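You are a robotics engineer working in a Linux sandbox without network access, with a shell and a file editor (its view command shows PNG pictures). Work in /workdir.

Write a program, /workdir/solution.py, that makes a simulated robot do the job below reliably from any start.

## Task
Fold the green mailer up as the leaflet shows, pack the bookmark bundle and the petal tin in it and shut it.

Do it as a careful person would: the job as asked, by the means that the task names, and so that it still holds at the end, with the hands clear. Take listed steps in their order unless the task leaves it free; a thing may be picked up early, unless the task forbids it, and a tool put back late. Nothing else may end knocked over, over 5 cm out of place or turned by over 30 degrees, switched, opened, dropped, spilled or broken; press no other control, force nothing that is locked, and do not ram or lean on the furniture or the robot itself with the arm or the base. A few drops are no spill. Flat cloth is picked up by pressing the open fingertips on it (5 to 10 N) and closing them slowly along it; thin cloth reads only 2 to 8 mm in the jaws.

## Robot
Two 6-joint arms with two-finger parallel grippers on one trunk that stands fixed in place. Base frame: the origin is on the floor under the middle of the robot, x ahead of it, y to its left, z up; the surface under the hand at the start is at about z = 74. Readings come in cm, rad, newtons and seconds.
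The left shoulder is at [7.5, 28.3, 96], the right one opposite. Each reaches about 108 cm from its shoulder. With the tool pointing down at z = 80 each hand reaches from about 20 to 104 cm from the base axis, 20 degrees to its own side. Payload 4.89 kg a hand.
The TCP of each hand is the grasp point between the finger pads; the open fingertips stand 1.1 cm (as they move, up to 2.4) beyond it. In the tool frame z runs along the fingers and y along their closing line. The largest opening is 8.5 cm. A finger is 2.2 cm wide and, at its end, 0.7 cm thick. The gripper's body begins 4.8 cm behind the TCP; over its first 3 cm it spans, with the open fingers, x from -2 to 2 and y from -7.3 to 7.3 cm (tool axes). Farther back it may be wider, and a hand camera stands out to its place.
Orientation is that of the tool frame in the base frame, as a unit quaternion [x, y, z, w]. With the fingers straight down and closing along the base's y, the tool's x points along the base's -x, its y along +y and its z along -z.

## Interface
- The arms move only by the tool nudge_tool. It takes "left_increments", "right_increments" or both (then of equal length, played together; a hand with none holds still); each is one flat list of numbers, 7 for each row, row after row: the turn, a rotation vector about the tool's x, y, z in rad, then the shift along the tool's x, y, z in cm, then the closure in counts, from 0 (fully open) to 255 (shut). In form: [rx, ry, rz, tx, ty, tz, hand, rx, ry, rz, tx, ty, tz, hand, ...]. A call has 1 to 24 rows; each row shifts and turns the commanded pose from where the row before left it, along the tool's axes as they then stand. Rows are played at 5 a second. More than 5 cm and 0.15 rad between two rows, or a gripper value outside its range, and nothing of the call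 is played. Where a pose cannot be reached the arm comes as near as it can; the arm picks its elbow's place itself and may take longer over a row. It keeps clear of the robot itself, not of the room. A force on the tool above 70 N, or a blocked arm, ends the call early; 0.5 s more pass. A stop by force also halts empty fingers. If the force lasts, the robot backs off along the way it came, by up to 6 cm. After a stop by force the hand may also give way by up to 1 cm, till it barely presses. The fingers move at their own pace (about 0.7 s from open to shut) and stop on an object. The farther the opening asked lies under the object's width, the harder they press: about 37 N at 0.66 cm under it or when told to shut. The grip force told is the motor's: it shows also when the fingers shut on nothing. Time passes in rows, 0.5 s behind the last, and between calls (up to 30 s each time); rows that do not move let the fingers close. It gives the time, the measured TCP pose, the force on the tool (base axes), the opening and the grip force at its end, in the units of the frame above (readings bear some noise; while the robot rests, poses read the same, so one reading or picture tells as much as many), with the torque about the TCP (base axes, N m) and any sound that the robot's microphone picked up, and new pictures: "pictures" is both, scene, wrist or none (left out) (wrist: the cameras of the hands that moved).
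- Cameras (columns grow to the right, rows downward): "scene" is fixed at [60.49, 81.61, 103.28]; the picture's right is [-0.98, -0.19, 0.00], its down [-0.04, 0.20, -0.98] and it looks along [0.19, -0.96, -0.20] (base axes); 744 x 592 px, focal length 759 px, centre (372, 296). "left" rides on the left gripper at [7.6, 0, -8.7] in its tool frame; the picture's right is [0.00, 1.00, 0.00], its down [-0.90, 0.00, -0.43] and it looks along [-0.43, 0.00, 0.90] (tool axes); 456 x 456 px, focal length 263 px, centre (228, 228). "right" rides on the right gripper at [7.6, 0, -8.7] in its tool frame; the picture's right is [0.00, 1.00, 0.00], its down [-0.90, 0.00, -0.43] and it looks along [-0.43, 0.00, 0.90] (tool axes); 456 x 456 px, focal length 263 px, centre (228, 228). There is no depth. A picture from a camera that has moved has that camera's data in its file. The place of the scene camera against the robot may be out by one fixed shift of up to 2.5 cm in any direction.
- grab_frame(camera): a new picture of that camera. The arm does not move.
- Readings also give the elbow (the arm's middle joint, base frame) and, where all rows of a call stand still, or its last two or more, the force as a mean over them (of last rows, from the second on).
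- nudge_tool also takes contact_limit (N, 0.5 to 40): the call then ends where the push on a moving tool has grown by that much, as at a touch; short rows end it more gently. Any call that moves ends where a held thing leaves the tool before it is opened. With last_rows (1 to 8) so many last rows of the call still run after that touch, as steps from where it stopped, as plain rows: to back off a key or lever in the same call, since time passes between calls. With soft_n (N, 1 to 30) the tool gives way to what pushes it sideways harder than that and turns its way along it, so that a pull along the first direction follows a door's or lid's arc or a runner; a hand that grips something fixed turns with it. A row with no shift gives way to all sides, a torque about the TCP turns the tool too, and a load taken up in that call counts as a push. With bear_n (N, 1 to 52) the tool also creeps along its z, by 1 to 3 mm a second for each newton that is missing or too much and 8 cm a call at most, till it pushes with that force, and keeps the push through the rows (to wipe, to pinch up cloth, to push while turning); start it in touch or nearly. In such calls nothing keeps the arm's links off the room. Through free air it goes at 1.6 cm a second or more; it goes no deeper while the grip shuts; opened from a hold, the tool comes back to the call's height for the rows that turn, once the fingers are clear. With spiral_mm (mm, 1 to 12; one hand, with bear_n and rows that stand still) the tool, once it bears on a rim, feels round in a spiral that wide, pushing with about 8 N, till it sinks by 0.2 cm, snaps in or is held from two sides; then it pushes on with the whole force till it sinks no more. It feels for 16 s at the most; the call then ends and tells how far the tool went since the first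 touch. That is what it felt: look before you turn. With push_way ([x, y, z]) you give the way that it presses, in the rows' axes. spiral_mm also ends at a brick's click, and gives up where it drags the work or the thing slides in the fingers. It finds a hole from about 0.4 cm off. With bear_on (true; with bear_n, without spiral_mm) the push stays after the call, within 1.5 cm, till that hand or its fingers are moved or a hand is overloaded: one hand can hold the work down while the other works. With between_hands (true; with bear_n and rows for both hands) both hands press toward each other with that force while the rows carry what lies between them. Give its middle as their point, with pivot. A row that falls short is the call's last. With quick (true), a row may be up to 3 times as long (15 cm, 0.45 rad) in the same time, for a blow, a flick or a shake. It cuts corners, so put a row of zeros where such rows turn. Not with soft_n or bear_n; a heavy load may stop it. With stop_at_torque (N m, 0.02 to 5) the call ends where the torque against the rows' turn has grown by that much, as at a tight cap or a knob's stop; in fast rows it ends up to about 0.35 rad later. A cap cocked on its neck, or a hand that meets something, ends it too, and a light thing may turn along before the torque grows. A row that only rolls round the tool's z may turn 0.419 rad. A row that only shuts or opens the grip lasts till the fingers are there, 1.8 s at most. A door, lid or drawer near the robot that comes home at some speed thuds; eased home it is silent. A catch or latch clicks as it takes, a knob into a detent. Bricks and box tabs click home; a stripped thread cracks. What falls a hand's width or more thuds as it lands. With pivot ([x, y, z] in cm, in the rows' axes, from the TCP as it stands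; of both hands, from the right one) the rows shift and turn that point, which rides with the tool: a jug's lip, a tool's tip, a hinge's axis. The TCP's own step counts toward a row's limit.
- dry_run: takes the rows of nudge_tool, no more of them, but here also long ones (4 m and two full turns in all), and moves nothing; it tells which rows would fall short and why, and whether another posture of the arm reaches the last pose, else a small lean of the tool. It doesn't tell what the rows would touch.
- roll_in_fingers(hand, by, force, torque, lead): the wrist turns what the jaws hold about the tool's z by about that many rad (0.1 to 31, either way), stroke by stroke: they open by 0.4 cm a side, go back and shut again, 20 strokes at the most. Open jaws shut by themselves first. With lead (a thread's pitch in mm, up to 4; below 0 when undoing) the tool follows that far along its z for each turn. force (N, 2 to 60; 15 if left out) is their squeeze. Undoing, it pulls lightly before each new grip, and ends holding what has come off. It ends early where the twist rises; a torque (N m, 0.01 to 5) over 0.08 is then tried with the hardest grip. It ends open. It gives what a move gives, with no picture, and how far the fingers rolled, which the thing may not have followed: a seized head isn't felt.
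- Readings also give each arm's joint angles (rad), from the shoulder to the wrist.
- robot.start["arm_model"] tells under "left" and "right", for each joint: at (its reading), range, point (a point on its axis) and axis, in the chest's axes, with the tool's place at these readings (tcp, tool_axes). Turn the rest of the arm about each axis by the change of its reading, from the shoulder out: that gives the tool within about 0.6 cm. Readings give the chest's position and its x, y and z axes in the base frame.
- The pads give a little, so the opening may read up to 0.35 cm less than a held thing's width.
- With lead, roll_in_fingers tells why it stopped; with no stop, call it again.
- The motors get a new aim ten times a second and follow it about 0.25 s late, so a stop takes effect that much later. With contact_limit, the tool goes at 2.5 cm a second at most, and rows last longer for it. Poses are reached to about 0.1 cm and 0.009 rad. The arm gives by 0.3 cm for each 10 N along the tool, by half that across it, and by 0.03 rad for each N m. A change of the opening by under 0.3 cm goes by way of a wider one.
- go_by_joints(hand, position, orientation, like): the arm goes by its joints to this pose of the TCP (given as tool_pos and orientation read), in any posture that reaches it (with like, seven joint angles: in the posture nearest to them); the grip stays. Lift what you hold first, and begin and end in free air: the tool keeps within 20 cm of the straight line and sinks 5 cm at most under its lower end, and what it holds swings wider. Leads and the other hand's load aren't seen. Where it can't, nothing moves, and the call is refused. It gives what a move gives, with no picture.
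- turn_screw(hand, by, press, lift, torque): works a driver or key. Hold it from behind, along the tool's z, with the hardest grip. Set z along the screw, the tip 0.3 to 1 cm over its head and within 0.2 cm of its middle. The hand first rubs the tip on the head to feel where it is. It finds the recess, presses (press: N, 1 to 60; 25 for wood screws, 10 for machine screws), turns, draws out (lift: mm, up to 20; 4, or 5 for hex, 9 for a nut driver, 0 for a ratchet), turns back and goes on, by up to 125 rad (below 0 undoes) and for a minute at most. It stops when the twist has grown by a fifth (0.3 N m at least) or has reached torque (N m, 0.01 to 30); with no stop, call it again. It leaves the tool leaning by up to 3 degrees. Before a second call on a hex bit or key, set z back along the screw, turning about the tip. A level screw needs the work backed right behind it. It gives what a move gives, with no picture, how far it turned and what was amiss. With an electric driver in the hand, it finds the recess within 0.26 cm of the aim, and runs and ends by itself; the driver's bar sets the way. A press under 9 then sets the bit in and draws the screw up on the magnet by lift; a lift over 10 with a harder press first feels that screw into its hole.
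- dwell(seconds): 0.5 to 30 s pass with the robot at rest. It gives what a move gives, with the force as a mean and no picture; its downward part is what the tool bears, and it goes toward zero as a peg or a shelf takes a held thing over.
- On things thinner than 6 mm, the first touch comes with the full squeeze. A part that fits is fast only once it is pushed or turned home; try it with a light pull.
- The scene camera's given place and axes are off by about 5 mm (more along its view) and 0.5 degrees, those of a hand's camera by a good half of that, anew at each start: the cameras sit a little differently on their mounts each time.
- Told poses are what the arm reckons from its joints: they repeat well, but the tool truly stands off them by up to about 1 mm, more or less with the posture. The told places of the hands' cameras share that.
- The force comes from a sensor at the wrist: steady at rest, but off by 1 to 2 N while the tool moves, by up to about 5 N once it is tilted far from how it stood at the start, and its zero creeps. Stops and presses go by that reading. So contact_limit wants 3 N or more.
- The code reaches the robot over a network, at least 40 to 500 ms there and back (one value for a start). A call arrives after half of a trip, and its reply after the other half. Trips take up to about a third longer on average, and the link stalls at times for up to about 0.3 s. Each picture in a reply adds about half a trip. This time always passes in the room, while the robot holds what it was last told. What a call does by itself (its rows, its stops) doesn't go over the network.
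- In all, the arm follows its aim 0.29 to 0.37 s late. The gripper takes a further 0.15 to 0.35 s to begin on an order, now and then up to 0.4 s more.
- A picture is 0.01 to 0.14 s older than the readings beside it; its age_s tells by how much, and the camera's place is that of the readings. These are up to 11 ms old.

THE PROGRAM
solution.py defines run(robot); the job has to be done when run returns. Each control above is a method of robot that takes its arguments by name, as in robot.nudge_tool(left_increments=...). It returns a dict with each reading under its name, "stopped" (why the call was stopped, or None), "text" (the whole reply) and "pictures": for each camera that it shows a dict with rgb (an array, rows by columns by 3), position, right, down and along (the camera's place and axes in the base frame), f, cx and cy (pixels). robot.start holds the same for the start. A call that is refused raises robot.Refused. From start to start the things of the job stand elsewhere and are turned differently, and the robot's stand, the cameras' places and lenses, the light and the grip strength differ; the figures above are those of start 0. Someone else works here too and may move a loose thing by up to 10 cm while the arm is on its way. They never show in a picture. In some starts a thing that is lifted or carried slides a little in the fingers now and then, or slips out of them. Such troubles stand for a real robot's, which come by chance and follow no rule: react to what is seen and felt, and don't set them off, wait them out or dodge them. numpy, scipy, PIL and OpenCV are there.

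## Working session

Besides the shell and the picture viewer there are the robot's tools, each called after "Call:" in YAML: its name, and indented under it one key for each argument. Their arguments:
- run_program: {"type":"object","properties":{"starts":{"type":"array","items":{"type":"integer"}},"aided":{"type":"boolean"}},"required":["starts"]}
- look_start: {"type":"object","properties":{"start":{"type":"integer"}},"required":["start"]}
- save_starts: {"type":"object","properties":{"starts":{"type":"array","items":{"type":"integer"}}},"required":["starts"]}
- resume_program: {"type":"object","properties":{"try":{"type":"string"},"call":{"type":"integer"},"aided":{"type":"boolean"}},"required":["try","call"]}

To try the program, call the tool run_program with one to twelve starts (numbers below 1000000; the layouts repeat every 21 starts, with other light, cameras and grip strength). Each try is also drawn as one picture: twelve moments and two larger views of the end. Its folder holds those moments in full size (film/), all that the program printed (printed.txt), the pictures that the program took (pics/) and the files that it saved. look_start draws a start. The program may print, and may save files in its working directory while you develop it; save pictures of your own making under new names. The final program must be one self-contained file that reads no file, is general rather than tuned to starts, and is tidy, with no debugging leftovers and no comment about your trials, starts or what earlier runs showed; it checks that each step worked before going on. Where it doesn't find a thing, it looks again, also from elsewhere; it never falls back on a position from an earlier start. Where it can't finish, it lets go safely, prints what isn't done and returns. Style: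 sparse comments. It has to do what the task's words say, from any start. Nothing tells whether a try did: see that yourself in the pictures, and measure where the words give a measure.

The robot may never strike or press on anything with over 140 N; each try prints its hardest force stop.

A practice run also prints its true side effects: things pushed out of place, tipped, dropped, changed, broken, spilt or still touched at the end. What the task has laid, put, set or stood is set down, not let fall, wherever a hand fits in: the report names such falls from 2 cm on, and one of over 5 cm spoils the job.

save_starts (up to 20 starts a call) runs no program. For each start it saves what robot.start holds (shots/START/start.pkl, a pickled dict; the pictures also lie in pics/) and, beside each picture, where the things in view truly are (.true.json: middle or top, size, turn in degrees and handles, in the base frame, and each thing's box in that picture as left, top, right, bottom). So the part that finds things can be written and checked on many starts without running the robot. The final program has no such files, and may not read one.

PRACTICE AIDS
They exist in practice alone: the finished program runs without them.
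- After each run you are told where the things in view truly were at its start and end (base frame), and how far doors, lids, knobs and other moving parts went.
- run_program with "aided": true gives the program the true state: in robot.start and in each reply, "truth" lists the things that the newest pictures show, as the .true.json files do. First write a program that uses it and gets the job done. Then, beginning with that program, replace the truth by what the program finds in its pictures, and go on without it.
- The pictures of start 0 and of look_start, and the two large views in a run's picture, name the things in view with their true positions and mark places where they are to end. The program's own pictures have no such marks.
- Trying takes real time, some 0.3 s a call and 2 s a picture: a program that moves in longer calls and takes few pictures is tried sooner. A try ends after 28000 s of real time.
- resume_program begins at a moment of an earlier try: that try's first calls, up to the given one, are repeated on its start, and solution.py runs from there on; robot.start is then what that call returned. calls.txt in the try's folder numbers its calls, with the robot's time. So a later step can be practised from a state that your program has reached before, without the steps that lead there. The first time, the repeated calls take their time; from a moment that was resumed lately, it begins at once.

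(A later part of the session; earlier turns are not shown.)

Call:
run_program:
  starts: [105,109,118,112,107,110,113,120]
  aided: true

```text
start 105: the program ran to its end; ended at 833 s after 302 calls; force stops 0; side effects: none; picture: runs/060_start105/film.png
truly, at the start (base frame, cm): green mailer middle [78.6, 5.5, 74.1], turned -137.0 degrees; bookmark bundle middle [74.5, 26.2, 74.8], turned -166.0 degrees; green mailer inside top [78.8, 5.2, 74.3], turned -137.0 degrees; petal tin middle [86.8, -25.1, 74.9], turned -115.0 degrees; green mailer right lid wing middle [82.5, -14.1, 74.1], turned to 0.0 degrees (shut 90.0, open 0.0); green mailer right inner wall middle [64.8, -7.2, 74.1], turned to 0.0 degrees (shut 90.0, open 0.0); green mailer right back ear middle [75.8, -8.5, 74.1], turned to 0.0 degrees (shut 90.0, open 0.0); green mailer right front ear middle [64.4, 3.9, 74.1], turned to -0.0 degrees (shut 90.0, open 0.0); green mailer front wall middle [72.8, 11.7, 74.1], turned to 0.0 degrees (shut 90.0, open 0.0); green mailer right wall top middle [67.2, -5.0, 74.1], turned to 0.0 degrees (shut 90.0, open 0.0); green mailer right outer wall middle [69.5, -2.8, 74.1], turned to -0.0 degrees (shut 90.0, open 0.0); green mailer left front ear middle [81.3, 19.4, 74.1], turned to -0.0 degrees (shut 90.0, open 0.0); green mailer lid middle [90.0, -7.0, 74.1], turned to -0.0 degrees (shut 90.0, open 0.0); green mailer tuck flap middle [95.5, -12.9, 74.1], turned to -0.0 degrees (shut 90.0, open 0.0); green mailer back wall middle [84.4, -0.9, 74.1], turned to -0.0 degrees (shut 90.0, open 0.0)
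truly, at the end (base frame, cm): green mailer middle [77.4, 3.1, 74.1], turned -133.0 degrees; bookmark bundle middle [77.8, 3.0, 75.1], turned 46.0 degrees; green mailer inside top [77.7, 2.8, 74.3], turned -133.0 degrees; petal tin middle [77.4, 3.1, 76.9], turned -155.0 degrees; green mailer tuck flap middle [75.5, 4.8, 88.5], turned to 63.3 degrees (shut 90.0, open 0.0); green mailer right lid wing middle [72.8, -3.8, 83.3], turned to 89.2 degrees (shut 90.0, open 0.0); green mailer lid middle [79.7, 1.0, 84.4], turned to 40.8 degrees (shut 90.0, open 0.0); green mailer right wall top middle [71.3, -3.5, 80.0], turned to 88.6 degrees (shut 90.0, open 0.0); green mailer left lid wing middle [84.0, 8.2, 83.3], turned to 89.0 degrees (shut 90.0, open 0.0); green mailer right back ear middle [73.8, -5.9, 77.2], turned to 89.4 degrees (shut 90.0, open 0.0); green mailer right outer wall middle [71.1, -3.8, 77.1], turned to 89.5 degrees (shut 90.0, open 0.0); green mailer right inner wall middle [71.5, -3.3, 77.1], turned to 90.7 degrees (shut 90.0, open 0.0); green mailer front wall middle [73.1, 7.1, 77.0], turned to 84.7 degrees (shut 90.0, open 0.0); green mailer left wall top middle [83.6, 9.7, 79.9], turned to 91.4 degrees (shut 90.0, open 0.0); green mailer left front ear middle [81.1, 12.0, 77.1], turned to 89.4 degrees (shut 90.0, open 0.0); green mailer left inner wall middle [83.3, 9.4, 77.1], turned to 87.9 degrees (shut 90.0, open 0.0)
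truly, parts that move: green mailer right lid wing turns from 90 (shut) to 0 (open) degrees: 0 at the start, 0 to 171.7 on the way, 89.2 at the end; green mailer right inner wall turns from 90 (shut) to 0 (open) degrees: 0 at the start, 0 to 109.5 on the way, 90.7 at the end; green mailer right back ear turns from 90 (shut) to 0 (open) degrees: 0 at the start, -2.9 to 159.1 on the way, 89.4 at the end; green mailer right front ear turns from 90 (shut) to 0 (open) degrees: -0 at the start, -1.3 to 166.1 on the way, 89.4 at the end; green mailer front wall turns from 90 (shut) to 0 (open) degrees: 0 at the start, -0.7 to 135 on the way, 84.7 at the end; green mailer right wall top turns from 90 (shut) to 0 (open) degrees: 0 at the start, 0 to 97.9 on the way, 88.6 at the end; green mailer right outer wall turns from 90 (shut) to 0 (open) degrees: -0 at the start, -0 to 90.5 on the way, 89.5 at the end; green mailer left front ear turns from 90 (shut) to 0 (open) degrees: -0 at the start, -1.3 to 161.1 on the way, 89.4 at the end

start 109: the program ran to its end; ended at 692 s after 266 calls; force stops 0; side effects: none; picture: runs/060_start109/film.png
truly, at the start (base frame, cm): green mailer middle [71.0, -3.9, 74.1], turned -75.0 degrees; bookmark bundle middle [91.1, 27.3, 74.8], turned -129.0 degrees; green mailer inside top [71.4, -3.8, 74.3], turned -75.0 degrees; petal tin middle [95.1, -18.8, 74.9], turned -4.0 degrees; green mailer right front ear middle [65.9, -17.2, 74.1], turned to -0.0 degrees (shut 90.0, open 0.0); green mailer left inner wall middle [66.1, 14.1, 74.1], turned to 0.0 degrees (shut 90.0, open 0.0); green mailer front wall middle [62.7, -6.2, 74.1], turned to 0.0 degrees (shut 90.0, open 0.0); green mailer left wall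 top middle [66.9, 11.0, 74.1], turned to 0.0 degrees (shut 90.0, open 0.0); green mailer right inner wall middle [75.9, -21.9, 74.1], turned to 0.0 degrees (shut 90.0, open 0.0); green mailer right wall top middle [75.0, -18.9, 74.1], turned to 0.0 degrees (shut 90.0, open 0.0); green mailer right outer wall middle [74.2, -15.8, 74.1], turned to -0.0 degrees (shut 90.0, open 0.0); green mailer left outer wall middle [67.7, 7.9, 74.1], turned to -0.0 degrees (shut 90.0, open 0.0); green mailer left front ear middle [59.8, 4.9, 74.1], turned to -0.0 degrees (shut 90.0, open 0.0); green mailer left back ear middle [76.1, 9.3, 74.1], turned to 0.0 degrees (shut 90.0, open 0.0); green mailer right back ear middle [82.1, -12.8, 74.1], turned to 0.0 degrees (shut 90.0, open 0.0); green mailer left lid wing middle [84.7, 10.5, 74.1], turned to 0.0 degrees (shut 90.0, open 0.0)
truly, at the end (base frame, cm): green mailer middle [70.8, 7.3, 74.1], turned -90.0 degrees; green mailer right wall top middle [70.7, -1.7, 80.0], turned to 89.6 degrees (shut 90.0, open 0.0); green mailer left wall top middle [70.9, 16.4, 80.0], turned to 89.4 degrees (shut 90.0, open 0.0); green mailer right front ear middle [67.3, -1.7, 77.1], turned to 89.4 degrees (shut 90.0, open 0.0); green mailer left front ear middle [67.5, 16.4, 77.1], turned to 89.4 degrees (shut 90.0, open 0.0); green mailer lid middle [71.5, 7.3, 80.0], turned to 95.2 degrees (shut 90.0, open 0.0); green mailer right lid wing middle [71.3, -0.9, 77.8], turned to 89.3 degrees (shut 90.0, open 0.0); green mailer left lid wing middle [71.5, 15.6, 77.8], turned to 89.2 degrees (shut 90.0, open 0.0); green mailer right outer wall middle [70.7, -2.0, 77.1], turned to 89.5 degrees (shut 90.0, open 0.0); green mailer right inner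 wall middle [70.7, -1.3, 77.1], turned to 89.6 degrees (shut 90.0, open 0.0); green mailer left outer wall middle [70.9, 16.7, 77.1], turned to 89.5 degrees (shut 90.0, open 0.0); green mailer left inner wall middle [70.9, 16.0, 77.1], turned to 89.9 degrees (shut 90.0, open 0.0); green mailer tuck flap middle [65.7, 7.4, 77.5], turned to 83.0 degrees (shut 90.0, open 0.0); green mailer front wall middle [64.9, 7.4, 77.0], turned to 85.5 degrees (shut 90.0, open 0.0); green mailer back wall middle [76.7, 7.3, 77.1], turned to 84.2 degrees (shut 90.0, open 0.0)
truly, parts that move: green mailer right front ear turns from 90 (shut) to 0 (open) degrees: -0 at the start, -2.3 to 162.8 on the way, 89.4 at the end; green mailer left inner wall turns from 90 (shut) to 0 (open) degrees: 0 at the start, 0 to 109.2 on the way, 89.9 at the end; green mailer front wall turns from 90 (shut) to 0 (open) degrees: 0 at the start, 0 to 135.6 on the way, 85.5 at the end; green mailer left wall top turns from 90 (shut) to 0 (open) degrees: 0 at the start, 0 to 98.3 on the way, 89.4 at the end; green mailer right inner wall turns from 90 (shut) to 0 (open) degrees: 0 at the start, 0 to 103.7 on the way, 89.6 at the end; green mailer right wall top turns from 90 (shut) to 0 (open) degrees: 0 at the start, 0 to 99.3 on the way, 89.6 at the end; green mailer right outer wall turns from 90 (shut) to 0 (open) degrees: -0 at the start, -0 to 90.4 on the way, 89.5 at the end; green mailer left outer wall turns from 90 (shut) to 0 (open) degrees: -0 at the start, -0 to 90.4 on the way, 89.5 at the end

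start 118: the program ran to its end; ended at 778 s after 272 calls; force stops 0; side effects: none; picture: runs/060_start118/film.png
truly, at the start (base frame, cm): green mailer middle [76.0, -11.6, 74.1], turned -50.0 degrees; bookmark bundle middle [73.3, 18.9, 74.8], turned 1.0 degrees; green mailer inside top [76.3, -11.3, 74.3], turned -50.0 degrees; petal tin middle [72.4, -46.0, 74.9], turned -90.0 degrees; green mailer left inner wall middle [64.1, 2.7, 74.1], turned to 0.0 degrees (shut 90.0, open 0.0); green mailer left wall top middle [66.1, 0.3, 74.1], turned to 0.0 degrees (shut 90.0, open 0.0); green mailer left outer wall middle [68.2, -2.2, 74.1], turned to -0.0 degrees (shut 90.0, open 0.0); green mailer right front ear middle [76.9, -25.8, 74.1], turned to -0.0 degrees (shut 90.0, open 0.0); green mailer left back ear middle [75.1, 2.6, 74.1], turned to 0.0 degrees (shut 90.0, open 0.0); green mailer left front ear middle [62.2, -8.2, 74.1], turned to -0.0 degrees (shut 90.0, open 0.0); green mailer front wall middle [69.5, -17.0, 74.1], turned to 0.0 degrees (shut 90.0, open 0.0); green mailer left lid wing middle [82.5, 7.2, 74.1], turned to 0.0 degrees (shut 90.0, open 0.0); green mailer right wall top middle [85.9, -23.5, 74.1], turned to 0.0 degrees (shut 90.0, open 0.0); green mailer right inner wall middle [88.0, -25.9, 74.1], turned to 0.0 degrees (shut 90.0, open 0.0); green mailer right outer wall middle [83.9, -21.0, 74.1], turned to -0.0 degrees (shut 90.0, open 0.0); green mailer back wall middle [82.6, -6.1, 74.1], turned to -0.0 degrees (shut 90.0, open 0.0)
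truly, at the end (base frame, cm): green mailer middle [69.6, 7.1, 74.1], turned -89.0 degrees; bookmark bundle middle [69.7, 7.2, 75.1], turned -88.0 degrees; petal tin middle [69.6, 7.2, 76.9], turned -50.0 degrees; green mailer left wall top middle [69.4, 16.1, 79.9], turned to 91.8 degrees (shut 90.0, open 0.0); green mailer tuck flap middle [64.6, 7.0, 81.0], turned to 93.5 degrees (shut 90.0, open 0.0); green mailer right wall top middle [69.8, -1.9, 80.0], turned to 90.5 degrees (shut 90.0, open 0.0); green mailer left lid wing middle [69.5, 15.3, 79.7], turned to 89.5 degrees (shut 90.0, open 0.0); green mailer right lid wing middle [69.9, -1.1, 79.7], turned to 89.5 degrees (shut 90.0, open 0.0); green mailer lid middle [70.5, 7.1, 81.7], turned to 75.3 degrees (shut 90.0, open 0.0); green mailer left front ear middle [66.0, 16.0, 77.1], turned to 89.5 degrees (shut 90.0, open 0.0); green mailer right front ear middle [66.4, -2.0, 77.1], turned to 89.5 degrees (shut 90.0, open 0.0); green mailer left outer wall middle [69.4, 16.4, 77.1], turned to 89.5 degrees (shut 90.0, open 0.0); green mailer left inner wall middle [69.4, 15.7, 77.1], turned to 87.5 degrees (shut 90.0, open 0.0); green mailer right outer wall middle [69.8, -2.3, 77.1], turned to 89.5 degrees (shut 90.0, open 0.0); green mailer right inner wall middle [69.8, -1.6, 77.1], turned to 88.8 degrees (shut 90.0, open 0.0); green mailer front wall middle [63.7, 7.0, 77.0], turned to 86.1 degrees (shut 90.0, open 0.0)
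truly, parts that move: green mailer left inner wall turns from 90 (shut) to 0 (open) degrees: 0 at the start, 0 to 110.2 on the way, 87.5 at the end; green mailer left wall top turns from 90 (shut) to 0 (open) degrees: 0 at the start, 0 to 98.4 on the way, 91.8 at the end; green mailer left outer wall turns from 90 (shut) to 0 (open) degrees: -0 at the start, -0 to 90.3 on the way, 89.5 at the end; green mailer right front ear turns from 90 (shut) to 0 (open) degrees: -0 at the start, -2.3 to 165.5 on the way, 89.5 at the end; green mailer left back ear turns from 90 (shut) to 0 (open) degrees: 0 at the start, -2.8 to 163.8 on the way, 89.5 at the end; green mailer left front ear turns from 90 (shut) to 0 (open) degrees: -0 at the start, -2.3 to 162.6 on the way, 89.5 at the end; green mailer front wall turns from 90 (shut) to 0 (open) degrees: 0 at the start, 0 to 135.6 on the way, 86.1 at the end; green mailer left lid wing turns from 90 (shut) to 0 (open) degrees: 0 at the start, 0 to 170.8 on the way, 89.5 at the end

start 112: the program ran to its end; ended at 835 s after 302 calls; force stops 0; side effects: none; picture: runs/060_start112/film.png
truly, at the start (base frame, cm): green mailer middle [68.3, -41.4, 74.1], turned -98.0 degrees; bookmark bundle middle [95.6, -26.6, 74.8], turned 56.0 degrees; green mailer inside top [68.7, -41.4, 74.3], turned -98.0 degrees; petal tin middle [41.5, -60.0, 74.9], turned -129.0 degrees; green mailer left inner wall middle [70.8, -22.9, 74.1], turned to 0.0 degrees (shut 90.0, open 0.0); green mailer left front ear middle [61.5, -28.9, 74.1], turned to -0.0 degrees (shut 90.0, open 0.0); green mailer left wall top middle [70.4, -26.0, 74.1], turned to 0.0 degrees (shut 90.0, open 0.0); green mailer left outer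 wall middle [69.9, -29.3, 74.1], turned to -0.0 degrees (shut 90.0, open 0.0); green mailer left back ear middle [78.2, -31.2, 74.1], turned to 0.0 degrees (shut 90.0, open 0.0); green mailer front wall middle [59.8, -40.2, 74.1], turned to 0.0 degrees (shut 90.0, open 0.0)
truly, at the end (base frame, cm): green mailer middle [75.2, -27.9, 74.1], turned -51.0 degrees; bookmark bundle middle [75.3, -27.8, 75.1], turned -50.0 degrees; green mailer inside top [75.5, -27.6, 74.3], turned -51.0 degrees; petal tin middle [75.3, -27.9, 76.9], turned -2.0 degrees; green mailer tuck flap middle [72.9, -29.7, 87.9], turned to 67.1 degrees (shut 90.0, open 0.0); green mailer left lid wing middle [71.0, -20.8, 83.0], turned to 89.7 degrees (shut 90.0, open 0.0); green mailer lid middle [77.5, -26.1, 84.3], turned to 43.6 degrees (shut 90.0, open 0.0); green mailer left wall top middle [69.6, -20.9, 80.0], turned to 87.8 degrees (shut 90.0, open 0.0); green mailer right lid wing middle [81.3, -33.6, 83.0], turned to 89.5 degrees (shut 90.0, open 0.0); green mailer left back ear middle [72.2, -18.7, 77.2], turned to 89.4 degrees (shut 90.0, open 0.0); green mailer left outer wall middle [69.3, -20.6, 77.1], turned to 89.5 degrees (shut 90.0, open 0.0); green mailer right wall top middle [80.9, -34.9, 80.0], turned to 89.9 degrees (shut 90.0, open 0.0); green mailer left inner wall middle [69.8, -21.2, 77.1], turned to 91.5 degrees (shut 90.0, open 0.0); green mailer front wall middle [70.6, -31.6, 77.0], turned to 84.3 degrees (shut 90.0, open 0.0); green mailer right inner wall middle [80.7, -34.6, 77.1], turned to 89.4 degrees (shut 90.0, open 0.0); green mailer right outer wall middle [81.1, -35.2, 77.1], turned to 89.5 degrees (shut 90.0, open 0.0)
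truly, parts that move: green mailer left inner wall turns from 90 (shut) to 0 (open) degrees: 0 at the start, 0 to 110.3 on the way, 91.5 at the end; green mailer left front ear turns from 90 (shut) to 0 (open) degrees: -0 at the start, -5.4 to 159.7 on the way, 89.4 at the end; green mailer left wall top turns from 90 (shut) to 0 (open) degrees: 0 at the start, 0 to 96.5 on the way, 87.8 at the end; green mailer left outer wall turns from 90 (shut) to 0 (open) degrees: -0 at the start, -0 to 90.5 on the way, 89.5 at the end; green mailer left back ear turns from 90 (shut) to 0 (open) degrees: 0 at the start, -3.5 to 165.9 on the way, 89.4 at the end; green mailer front wall turns from 90 (shut) to 0 (open) degrees: 0 at the start, 0 to 137.4 on the way, 84.3 at the end; green mailer left lid wing turns from 90 (shut) to 0 (open) degrees: 0 at the start, 0 to 172 on the way, 89.7 at the end; green mailer back wall turns from 90 (shut) to 0 (open) degrees: -0 at the start, -0 to 136.8 on the way, 84.1 at the end

start 107: the program ran to its end; ended at 749 s after 263 calls; force stops 0; side effects: none; picture: runs/060_start107/film.png
truly, at the start (base frame, cm): green mailer middle [82.0, -6.5, 74.1], turned 145.0 degrees; bookmark bundle middle [100.7, 21.5, 74.8], turned -113.0 degrees; green mailer inside top [81.8, -6.8, 74.3], turned 145.0 degrees; petal tin middle [75.0, -39.1, 74.9], turned 134.0 degrees; green mailer tuck flap middle [67.7, -26.9, 74.1], turned to -0.0 degrees (shut 90.0, open 0.0); green mailer right lid wing middle [63.8, -14.5, 74.1], turned to 0.0 degrees (shut 90.0, open 0.0); green mailer right inner wall middle [66.8, 4.2, 74.1], turned to 0.0 degrees (shut 90.0, open 0.0); green mailer lid middle [72.3, -20.3,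 74.1], turned to -0.0 degrees (shut 90.0, open 0.0); green mailer right wall top middle [69.4, 2.4, 74.1], turned to 0.0 degrees (shut 90.0, open 0.0); green mailer right back ear middle [67.8, -6.8, 74.1], turned to 0.0 degrees (shut 90.0, open 0.0); green mailer back wall middle [77.1, -13.5, 74.1], turned to -0.0 degrees (shut 90.0, open 0.0); green mailer right outer wall middle [72.0, 0.6, 74.1], turned to -0.0 degrees (shut 90.0, open 0.0); green mailer left lid wing middle [80.7, -26.4, 74.1], turned to 0.0 degrees (shut 90.0, open 0.0); green mailer right front ear middle [77.5, 7.0, 74.1], turned to -0.0 degrees (shut 90.0, open 0.0); green mailer left back ear middle [86.6, -20.0, 74.1], turned to 0.0 degrees (shut 90.0, open 0.0)
truly, at the end (base frame, cm): green mailer middle [74.3, 6.7, 74.1], turned -87.0 degrees; green mailer left wall top middle [73.8, 15.7, 79.9], turned to 91.8 degrees (shut 90.0, open 0.0); green mailer right wall top middle [74.8, -2.3, 80.0], turned to 90.5 degrees (shut 90.0, open 0.0); green mailer left front ear middle [70.4, 15.5, 77.1], turned to 89.4 degrees (shut 90.0, open 0.0); green mailer left lid wing middle [74.1, 14.9, 77.9], turned to 89.6 degrees (shut 90.0, open 0.0); green mailer lid middle [74.6, 6.7, 80.0], turned to 90.9 degrees (shut 90.0, open 0.0); green mailer right front ear middle [71.3, -2.5, 77.1], turned to 89.4 degrees (shut 90.0, open 0.0); green mailer right lid wing middle [74.9, -1.5, 77.9], turned to 90.2 degrees (shut 90.0, open 0.0); green mailer left outer wall middle [73.8, 16.0, 77.1], turned to 89.5 degrees (shut 90.0, open 0.0); green mailer left inner wall middle [73.8, 15.3, 77.1], turned to 87.5 degrees (shut 90.0, open 0.0); green mailer right outer wall middle [74.8, -2.7, 77.1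], turned to 89.5 degrees (shut 90.0, open 0.0); green mailer right inner wall middle [74.7, -2.0, 77.1], turned to 88.8 degrees (shut 90.0, open 0.0); green mailer tuck flap middle [69.0, 6.4, 77.5], turned to 87.7 degrees (shut 90.0, open 0.0); green mailer front wall middle [68.4, 6.4, 77.0], turned to 84.6 degrees (shut 90.0, open 0.0); green mailer back wall middle [80.0, 7.0, 77.1], turned to 88.6 degrees (shut 90.0, open 0.0)
truly, parts that move: green mailer tuck flap turns from 90 (shut) to 0 (open) degrees: -0 at the start, -0 to 101.1 on the way, 87.7 at the end; green mailer right lid wing turns from 90 (shut) to 0 (open) degrees: 0 at the start, 0 to 171.6 on the way, 90.2 at the end; green mailer right inner wall turns from 90 (shut) to 0 (open) degrees: 0 at the start, 0 to 109.2 on the way, 88.8 at the end; green mailer lid turns from 90 (shut) to 0 (open) degrees: -0 at the start, -4.5 to 90.9 on the way, 90.9 at the end; green mailer right wall top turns from 90 (shut) to 0 (open) degrees: 0 at the start, 0 to 98.2 on the way, 90.5 at the end; green mailer right back ear turns from 90 (shut) to 0 (open) degrees: 0 at the start, -2.3 to 160.1 on the way, 89.5 at the end; green mailer back wall turns from 90 (shut) to 0 (open) degrees: -0 at the start, -0 to 135.9 on the way, 88.6 at the end; green mailer right outer wall turns from 90 (shut) to 0 (open) degrees: -0 at the start, -0 to 90.4 on the way, 89.5 at the end

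start 110: the program ran to its end; ended at 770 s after 278 calls; force stops 0; side effects: none; picture: runs/060_start110/film.png
truly, at the start (base frame, cm): green mailer middle [70.3, 6.1, 74.1], turned -74.0 degrees; bookmark bundle middle [74.0, 38.2, 74.8], turned 67.0 degrees; green mailer inside top [70.7, 6.2, 74.3], turned -74.0 degrees; petal tin middle [73.2, -31.2, 74.9], turned 110.0 degrees; green mailer left inner wall middle [65.2, 24.0, 74.1], turned to 0.0 degrees (shut 90.0, open 0.0); green mailer left wall top middle [66.1, 21.0, 74.1], turned to 0.0 degrees (shut 90.0, open 0.0); green mailer left outer wall middle [67.0, 17.9, 74.1], turned to -0.0 degrees (shut 90.0, open 0.0); green mailer left back ear middle [75.3, 19.4, 74.1], turned to 0.0 degrees (shut 90.0, open 0.0); green mailer right front ear middle [65.4, -7.3, 74.1], turned to -0.0 degrees (shut 90.0, open 0.0); green mailer left front ear middle [59.1, 14.8, 74.1], turned to -0.0 degrees (shut 90.0, open 0.0); green mailer left lid wing middle [83.9, 20.7, 74.1], turned to 0.0 degrees (shut 90.0, open 0.0); green mailer front wall middle [62.1, 3.8, 74.1], turned to 0.0 degrees (shut 90.0, open 0.0); green mailer right wall top middle [74.6, -8.8, 74.1], turned to 0.0 degrees (shut 90.0, open 0.0); green mailer right outer wall middle [73.7, -5.7, 74.1], turned to -0.0 degrees (shut 90.0, open 0.0); green mailer right inner wall middle [75.4, -11.9, 74.1], turned to 0.0 degrees (shut 90.0, open 0.0); green mailer back wall middle [78.6, 8.4, 74.1], turned to -0.0 degrees (shut 90.0, open 0.0)
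truly, at the end (base frame, cm): green mailer middle [70.6, 7.0, 74.1], turned -93.0 degrees; bookmark bundle middle [70.4, 7.5, 75.1], turned -94.0 degrees; petal tin middle [70.6, 7.3, 76.9], turned 127.0 degrees; green mailer right wall top middle [70.0, -2.0, 80.0], turned to 90.2 degrees (shut 90.0, open 0.0); green mailer left wall top middle [71.1, 16.0, 79.9], turned to 91.5 degrees (shut 90.0, open 0.0); green mailer right lid wing middle [70.5, -1.3, 78.5], turned to 88.7 degrees (shut 90.0, open 0.0); green mailer lid middle [71.3, 6.9, 80.6], turned to 88.8 degrees (shut 90.0, open 0.0); green mailer left lid wing middle [71.5, 15.2, 78.5], turned to 89.5 degrees (shut 90.0, open 0.0); green mailer tuck flap middle [65.6, 7.3, 78.7], turned to 89.5 degrees (shut 90.0, open 0.0); green mailer right outer wall middle [70.0, -2.3, 77.1], turned to 89.5 degrees (shut 90.0, open 0.0); green mailer right inner wall middle [70.1, -1.6, 77.1], turned to 89.1 degrees (shut 90.0, open 0.0); green mailer left outer wall middle [71.1, 16.3, 77.1], turned to 89.5 degrees (shut 90.0, open 0.0); green mailer left inner wall middle [71.1, 15.6, 77.1], turned to 87.8 degrees (shut 90.0, open 0.0); green mailer front wall middle [65.0, 7.3, 77.0], turned to 90.9 degrees (shut 90.0, open 0.0); green mailer back wall middle [76.5, 6.6, 77.1], turned to 84.4 degrees (shut 90.0, open 0.0)
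truly, parts that move: green mailer left inner wall turns from 90 (shut) to 0 (open) degrees: 0 at the start, 0 to 110 on the way, 87.8 at the end; green mailer left wall top turns from 90 (shut) to 0 (open) degrees: 0 at the start, 0 to 99.3 on the way, 91.5 at the end; green mailer left outer wall turns from 90 (shut) to 0 (open) degrees: -0 at the start, -0 to 90.3 on the way, 89.5 at the end; green mailer left back ear turns from 90 (shut) to 0 (open) degrees: 0 at the start, -2.9 to 160.1 on the way, 89.4 at the end; green mailer right front ear turns from 90 (shut) to 0 (open) degrees: -0 at the start, -0.8 to 165.2 on the way, 89.5 at the end; green mailer left front ear turns from 90 (shut) to 0 (open) degrees: -0 at the start, -0.8 to 164.8 on the way, 89.5 at the end; green mailer left lid wing turns from 90 (shut) to 0 (open) degrees: 0 at the start, 0 to 171.1 on the way, 89.5 at the end; green mailer front wall turns from 90 (shut) to 0 (open) degrees: 0 at the start, 0 to 134.6 on the way, 90.9 at the end

start 113: the program ran to its end; ended at 661 s after 247 calls; force stops 0; side effects: none; picture: runs/060_start113/film.png
truly, at the start (base frame, cm): green mailer middle [73.6, -9.5, 74.1], turned -124.0 degrees; bookmark bundle middle [81.2, 25.7, 74.8], turned -36.0 degrees; green mailer inside top [73.9, -9.7, 74.3], turned -124.0 degrees; petal tin middle [67.9, -37.8, 74.9], turned 56.0 degrees; green mailer left front ear middle [72.9, 4.7, 74.1], turned to -0.0 degrees (shut 90.0, open 0.0); green mailer left inner wall middle [83.9, 6.1, 74.1], turned to 0.0 degrees (shut 90.0, open 0.0); green mailer left wall top middle [82.1, 3.4, 74.1], turned to 0.0 degrees (shut 90.0, open 0.0); green mailer left outer wall middle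 [80.3, 0.7, 74.1], turned to -0.0 degrees (shut 90.0, open 0.0); green mailer right inner wall middle [63.2, -25.1, 74.1], turned to 0.0 degrees (shut 90.0, open 0.0); green mailer right wall top middle [65.0, -22.4, 74.1], turned to 0.0 degrees (shut 90.0, open 0.0); green mailer front wall middle [66.5, -4.8, 74.1], turned to 0.0 degrees (shut 90.0, open 0.0); green mailer right outer wall middle [66.8, -19.7, 74.1], turned to -0.0 degrees (shut 90.0, open 0.0); green mailer right front ear middle [60.2, -14.4, 74.1], turned to -0.0 degrees (shut 90.0, open 0.0); green mailer right back ear middle [74.2, -23.7, 74.1], turned to 0.0 degrees (shut 90.0, open 0.0); green mailer left back ear middle [86.9, -4.6, 74.1], turned to 0.0 degrees (shut 90.0, open 0.0); green mailer right lid wing middle [82.1, -27.5, 74.1], turned to 0.0 degrees (shut 90.0, open 0.0)
truly, at the end (base frame, cm): green mailer middle [70.0, 6.6, 74.1], turned -88.0 degrees; green mailer right wall top middle [70.3, -2.4, 79.9], turned to 90.9 degrees (shut 90.0, open 0.0); green mailer left wall top middle [69.8, 15.6, 79.9], turned to 91.5 degrees (shut 90.0, open 0.0); green mailer lid middle [70.5, 6.6, 80.1], turned to 91.7 degrees (shut 90.0, open 0.0); green mailer right front ear middle [66.9, -2.5, 77.1], turned to 89.4 degrees (shut 90.0, open 0.0); green mailer left front ear middle [66.3, 15.5, 77.1], turned to 89.4 degrees (shut 90.0, open 0.0); green mailer right lid wing middle [70.6, -1.6, 78.0], turned to 88.8 degrees (shut 90.0, open 0.0); green mailer left lid wing middle [70.1, 14.9, 78.0], turned to 88.8 degrees (shut 90.0, open 0.0); green mailer right outer wall middle [70.3, -2.8, 77.1], turned to 89.5 degrees (shut 90.0, open 0.0); green mailer right inner wall middle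 [70.3, -2.0, 77.1], turned to 88.4 degrees (shut 90.0, open 0.0); green mailer left outer wall middle [69.8, 16.0, 77.1], turned to 89.5 degrees (shut 90.0, open 0.0); green mailer left inner wall middle [69.8, 15.2, 77.1], turned to 87.8 degrees (shut 90.0, open 0.0); green mailer tuck flap middle [64.8, 6.4, 77.7], turned to 86.3 degrees (shut 90.0, open 0.0); green mailer front wall middle [64.1, 6.4, 77.0], turned to 84.7 degrees (shut 90.0, open 0.0); green mailer back wall middle [75.9, 6.8, 77.1], turned to 86.5 degrees (shut 90.0, open 0.0)
truly, parts that move: green mailer left front ear turns from 90 (shut) to 0 (open) degrees: -0 at the start, -1.1 to 166.3 on the way, 89.4 at the end; green mailer left inner wall turns from 90 (shut) to 0 (open) degrees: 0 at the start, 0 to 109.8 on the way, 87.8 at the end; green mailer left wall top turns from 90 (shut) to 0 (open) degrees: 0 at the start, 0 to 98.3 on the way, 91.5 at the end; green mailer left outer wall turns from 90 (shut) to 0 (open) degrees: -0 at the start, -0.1 to 90.4 on the way, 89.5 at the end; green mailer right inner wall turns from 90 (shut) to 0 (open) degrees: 0 at the start, 0 to 107.9 on the way, 88.4 at the end; green mailer right wall top turns from 90 (shut) to 0 (open) degrees: 0 at the start, 0 to 98 on the way, 90.9 at the end; green mailer front wall turns from 90 (shut) to 0 (open) degrees: 0 at the start, 0 to 134.8 on the way, 84.7 at the end; green mailer right outer wall turns from 90 (shut) to 0 (open) degrees: -0 at the start, -0 to 90.4 on the way, 89.5 at the end

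start 120: the program ran to its end; ended at 713 s after 266 calls; force stops 0; side effects: none; picture: runs/060_start120/film.png
truly, at the start (base frame, cm): green mailer middle [75.3, -9.8, 74.1], turned -105.0 degrees; bookmark bundle middle [91.4, 16.8, 74.8], turned -65.0 degrees; green mailer inside top [75.7, -9.9, 74.3], turned -105.0 degrees; petal tin middle [89.2, -32.2, 74.9], turned 56.0 degrees; green mailer right inner wall middle [70.4, -27.8, 74.1], turned to 0.0 degrees (shut 90.0, open 0.0); green mailer right wall top middle [71.3, -24.7, 74.1], turned to 0.0 degrees (shut 90.0, open 0.0); green mailer right outer wall middle [72.1, -21.6, 74.1], turned to -0.0 degrees (shut 90.0, open 0.0); green mailer right back ear middle [80.4, -23.0, 74.1], turned to 0.0 degrees (shut 90.0, open 0.0); green mailer right front ear middle [64.2, -18.6, 74.1], turned to -0.0 degrees (shut 90.0, open 0.0); green mailer right lid wing middle [89.1, -24.2, 74.1], turned to 0.0 degrees (shut 90.0, open 0.0); green mailer back wall middle [83.6, -12.0, 74.1], turned to -0.0 degrees (shut 90.0, open 0.0); green mailer front wall middle [67.1, -7.5, 74.1], turned to 0.0 degrees (shut 90.0, open 0.0)
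truly, at the end (base frame, cm): green mailer middle [69.5, 7.4, 74.1], turned -87.0 degrees; green mailer left wall top middle [68.9, 16.4, 79.9], turned to 91.7 degrees (shut 90.0, open 0.0); green mailer right wall top middle [70.0, -1.6, 80.0], turned to 90.3 degrees (shut 90.0, open 0.0); green mailer lid middle [70.1, 7.5, 80.1], turned to 93.3 degrees (shut 90.0, open 0.0); green mailer left lid wing middle [69.5, 15.6, 78.0], turned to 89.7 degrees (shut 90.0, open 0.0); green mailer right front ear middle [66.7, -1.8, 77.0], turned to 89.5 degrees (shut 90.0, open 0.0); green mailer right lid wing middle [70.4, -0.8, 78.0], turned to 88.8 degrees (shut 90.0, open 0.0); green mailer left outer wall middle [68.9, 16.8, 77.1], turned to 89.5 degrees (shut 90.0, open 0.0); green mailer left inner wall middle [68.9, 16.0, 77.1], turned to 87.6 degrees (shut 90.0, open 0.0); green mailer right outer wall middle [70.0, -1.9, 77.1], turned to 89.5 degrees (shut 90.0, open 0.0); green mailer right inner wall middle [70.0, -1.2, 77.1], turned to 89.0 degrees (shut 90.0, open 0.0); green mailer tuck flap middle [64.4, 7.1, 77.7], turned to 85.3 degrees (shut 90.0, open 0.0); green mailer front wall middle [63.7, 7.1, 77.0], turned to 88.2 degrees (shut 90.0, open 0.0); green mailer back wall middle [75.3, 7.8, 77.1], turned to 85.1 degrees (shut 90.0, open 0.0)
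truly, parts that move: green mailer right inner wall turns from 90 (shut) to 0 (open) degrees: 0 at the start, 0 to 108 on the way, 89 at the end; green mailer right wall top turns from 90 (shut) to 0 (open) degrees: 0 at the start, 0 to 98.1 on the way, 90.3 at the end; green mailer right outer wall turns from 90 (shut) to 0 (open) degrees: -0 at the start, -0 to 90.4 on the way, 89.5 at the end; green mailer right back ear turns from 90 (shut) to 0 (open) degrees: 0 at the start, -3.4 to 160.4 on the way, 89.4 at the end; green mailer right front ear turns from 90 (shut) to 0 (open) degrees: -0 at the start, -0.9 to 166.2 on the way, 89.5 at the end; green mailer right lid wing turns from 90 (shut) to 0 (open) degrees: 0 at the start, 0 to 170.5 on the way, 88.8 at the end; green mailer back wall turns from 90 (shut) to 0 (open) degrees: -0 at the start, -0 to 136.7 on the way, 85.1 at the end; green mailer front wall turns from 90 (shut) to 0 (open) degrees: 0 at the start, 0 to 134.7 on the way, 88.2 at the end
```

```bash
cd /workdir; dev/logs 060 'SETBACK|TROUBLE|faults|push_lid |force' 130
```

```text
== 060_start105
#3 2s NOTE faults {'lid': 55}
#133 359s SETBACK the walls aren't upright square_walls:28<roll_first:2 g 0.00 0.32
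#263 718s push_lid M 69.8 7.3 -88 L=32 T=62 B=86 | err -0.04 0.10 0.7 L-3 T+23 B+4
#266 725s push_lid M 69.8 7.3 -88 L=32 T=62 B=86 | err -0.09 0.12 0.7 L-3 B+4
#281 770s push_lid M 74.1 5.9 -110 F=85 L=38 T=63 B=84 | err -0.06 0.02 0.3 
#284 777s push_lid M 74.1 5.9 -110 F=85 L=38 T=63 B=84 | err -0.08 0.02 0.3 T-3 Lw+3
#299 823s push_lid M 77.4 3.1 -133 F=85 L=41 T=63 B=83 | err -0.04 0.13 0.3 
#302 833s push_lid M 77.4 3.1 -133 F=85 L=41 T=63 B=83 | err -0.04 0.11 0.3 Rw-3 B+3
#302 833s TROUBLE Trouble('the lid stays open') insist:878 < shut_lid:1421 < run:1540
== 060_start107
#3 2s NOTE faults {}
#263 748s push_lid M 74.3 6.7 -87 L=91 T=88 B=88 | err -0.02 0.05 0.2 T-4 Rw-16 B+3
== 060_start109
#6 7s NOTE faults {'tuck': 25}
#252 650s push_lid M 70.5 7.3 -90 L=48 T=44 B=84 | err 0.18 0.10 0.6 L+46 T+41 Rw+6 B+8
#255 656s push_lid M 70.5 7.3 -90 L=48 T=44 B=84 | err 0.15 0.11 0.7 T+12 Rw+6
#266 692s push_lid M 70.8 7.3 -90 L=95 T=83 B=85 | err 0.13 0.07 -0.2 Rw+6
== 060_start110
#3 2s NOTE faults {'tuck': 25}
#248 679s push_lid M 69.3 7.3 -88 L=47 T=35 Li=87 B=88 | err -0.11 -0.03 0.4 L+50 T+45 Lt-3 Li+3 B+3
#251 688s push_lid M 69.3 7.3 -88 L=47 T=35 Li=87 B=88 | err -0.11 -0.02 0.5 Lt-3 Li+3 B+3
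#263 723s push_lid M 70.3 7.0 -93 L=48 T=41 B=83 | err -0.04 0.06 0.1 L+40 T+43 Rw-14 Lw-17 B+9
#266 734s push_lid M 70.3 7.0 -93 L=48 T=41 B=83 | err -0.12 0.05 0.1 L-3 T+5 B+4
#278 769s push_lid M 70.6 7.0 -93 L=89 T=90 B=84 | err -0.03 -0.00 -0.4 L+4 T-4 Rw-15 Lw-16 B+3
== 060_start112
#12 20s NOTE faults {'lid': 66}
#266 725s push_lid M 68.8 -31.3 -78 F=84 L=37 T=60 B=85 | err 0.05 0.28 0.1 L-4 T+25 B+4
#269 732s push_lid M 68.8 -31.3 -78 F=84 L=37 T=60 B=85 | err 0.07 0.30 -0.1 L-5 T+3 B+5
#284 776s push_lid M 75.0 -27.9 -52 F=84 L=42 T=60 B=84 | err 0.05 0.28 0.1 L-4 B+4
#287 788s push_lid M 75.0 -27.9 -52 F=84 L=42 T=60 B=84 | err 0.11 0.30 0.1 L-4 Rw+3 B+4
#299 823s push_lid M 75.2 -27.9 -51 F=84 L=44 T=67 B=83 | err 0.11 0.37 -0.1 L-5 Rw+3 B+5
#302 834s push_lid M 75.2 -27.9 -51 F=84 L=44 T=67 B=83 | err 0.10 0.34 -0.1 L-4 Rw+3 Lw-3 B+5
#302 834s TROUBLE Trouble('the lid stays open') insist:878 < shut_lid:1421 < run:1540
== 060_start113
#3 2s NOTE faults {}
#247 661s push_lid M 70.0 6.6 -88 L=92 T=86 B=86 | err 0.06 -0.02 -0.3 T-5 Rw-13 Lw-17 B+3
== 060_start118
#3 2s NOTE faults {'lid': 72}
#143 398s SETBACK the walls aren't upright square_walls:28<roll_first:2 g 0.00 0.31
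#272 777s push_lid M 69.6 7.1 -89 L=75 T=94 B=86 | err 0.01 0.06 0.2 L+19 T-14
== 060_start120
#3 2s NOTE faults {}
#139 371s SETBACK the walls aren't upright square_walls:28<roll_first:2 g 0.00 0.33
#266 712s push_lid M 69.5 7.4 -87 L=93 T=85 B=85 | err 0.05 0.08 0.4 Rw-13 B+3
```

```bash
cd /workdir; for r in 060 050 048 051; do dev/logs $r 'square_walls' 150 | grep -v '^==' | cut -d' ' -f3- | sed -E 's/M [-0-9. ]+ //; s/[RL][fb]e[=+-][0-9]+ ?//g; s/square_walls//g' | cut -c1-90; done | head -60
```

```text
 F=87 B=91 | err -0.04 0.11 0.6 
SETBACK the walls aren't upright :28<roll_first:2 g 0.00 0.32
 F=87 B=86 | err -0.09 0.12 0.2 
 F=87 B=88 | err 0.01 0.15 0.6 
 F=87 B=88 | err -0.09 0.14 0.2 
 F=88 B=90 | err -0.06 0.03 -0.1 
 F=87 B=89 | err -0.23 0.18 -0.6 
 F=86 B=88 | err -0.10 -0.16 0.0 
 F=88 B=92 | err 0.00 0.02 -0.0 
SETBACK the walls aren't upright :28<roll_first:2 g 0.00 0.31
 F=87 B=87 | err -0.00 0.02 0.1 
 F=88 B=91 | err 0.02 0.03 -0.1 
SETBACK the walls aren't upright :28<roll_first:2 g 0.00 0.33
 F=89 B=88 | err -0.02 0.08 0.3 
 F=87 B=89 | err 0.03 0.03 0.2 
 F=87 B=85 | err -0.03 0.00 -0.3 
 F=87 B=88 | err 0.01 0.17 0.6 
 F=88 B=85 | err -0.09 0.19 -0.4 
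 F=88 B=91 | err -0.03 -0.02 0.3 
SETBACK the walls aren't upright :28<roll_right:2 g 0.00 0.32
 F=88 B=90 | err -0.04 -0.10 0.2 
 F=88 B=84 | err 0.16 0.09 0.2 
 F=86 B=88 | err -0.00 0.00 -0.1 
 F=89 B=86 | err -0.14 0.19 -0.0 
 F=87 B=88 | err 0.11 0.20 -0.1 
 F=87 B=88 | err -0.05 -0.04 -0.5 
 F=87 B=87 | err 0.05 0.10 -0.1 Rw+4
 F=87 B=87 | err 0.02 0.08 0.1 
 F=87 B=85 | err 0.07 0.18 -0.1 
 F=87 B=87 | err -0.04 0.08 0.0 
 F=88 B=86 | err 0.02 0.05 -0.2 
 F=87 B=88 | err -0.06 0.03 -0.2 
 F=86 B=91 | err 0.01 -0.10 -0.3 
 F=87 B=88 | err -0.08 0.06 0.1 
 F=86 B=92 | err -0.12 0.14 0.4 
SETBACK the walls aren't upright :28<roll_first:2 g 0.00 0.32
 F=86 B=88 | err -0.09 0.19 0.3 
 F=87 B=91 | err -0.11 -0.00 0.6 
SETBACK the walls aren't upright :28<roll_first:2 g 0.00 0.33
 F=87 B=88 | err -0.04 -0.02 0.2 
```

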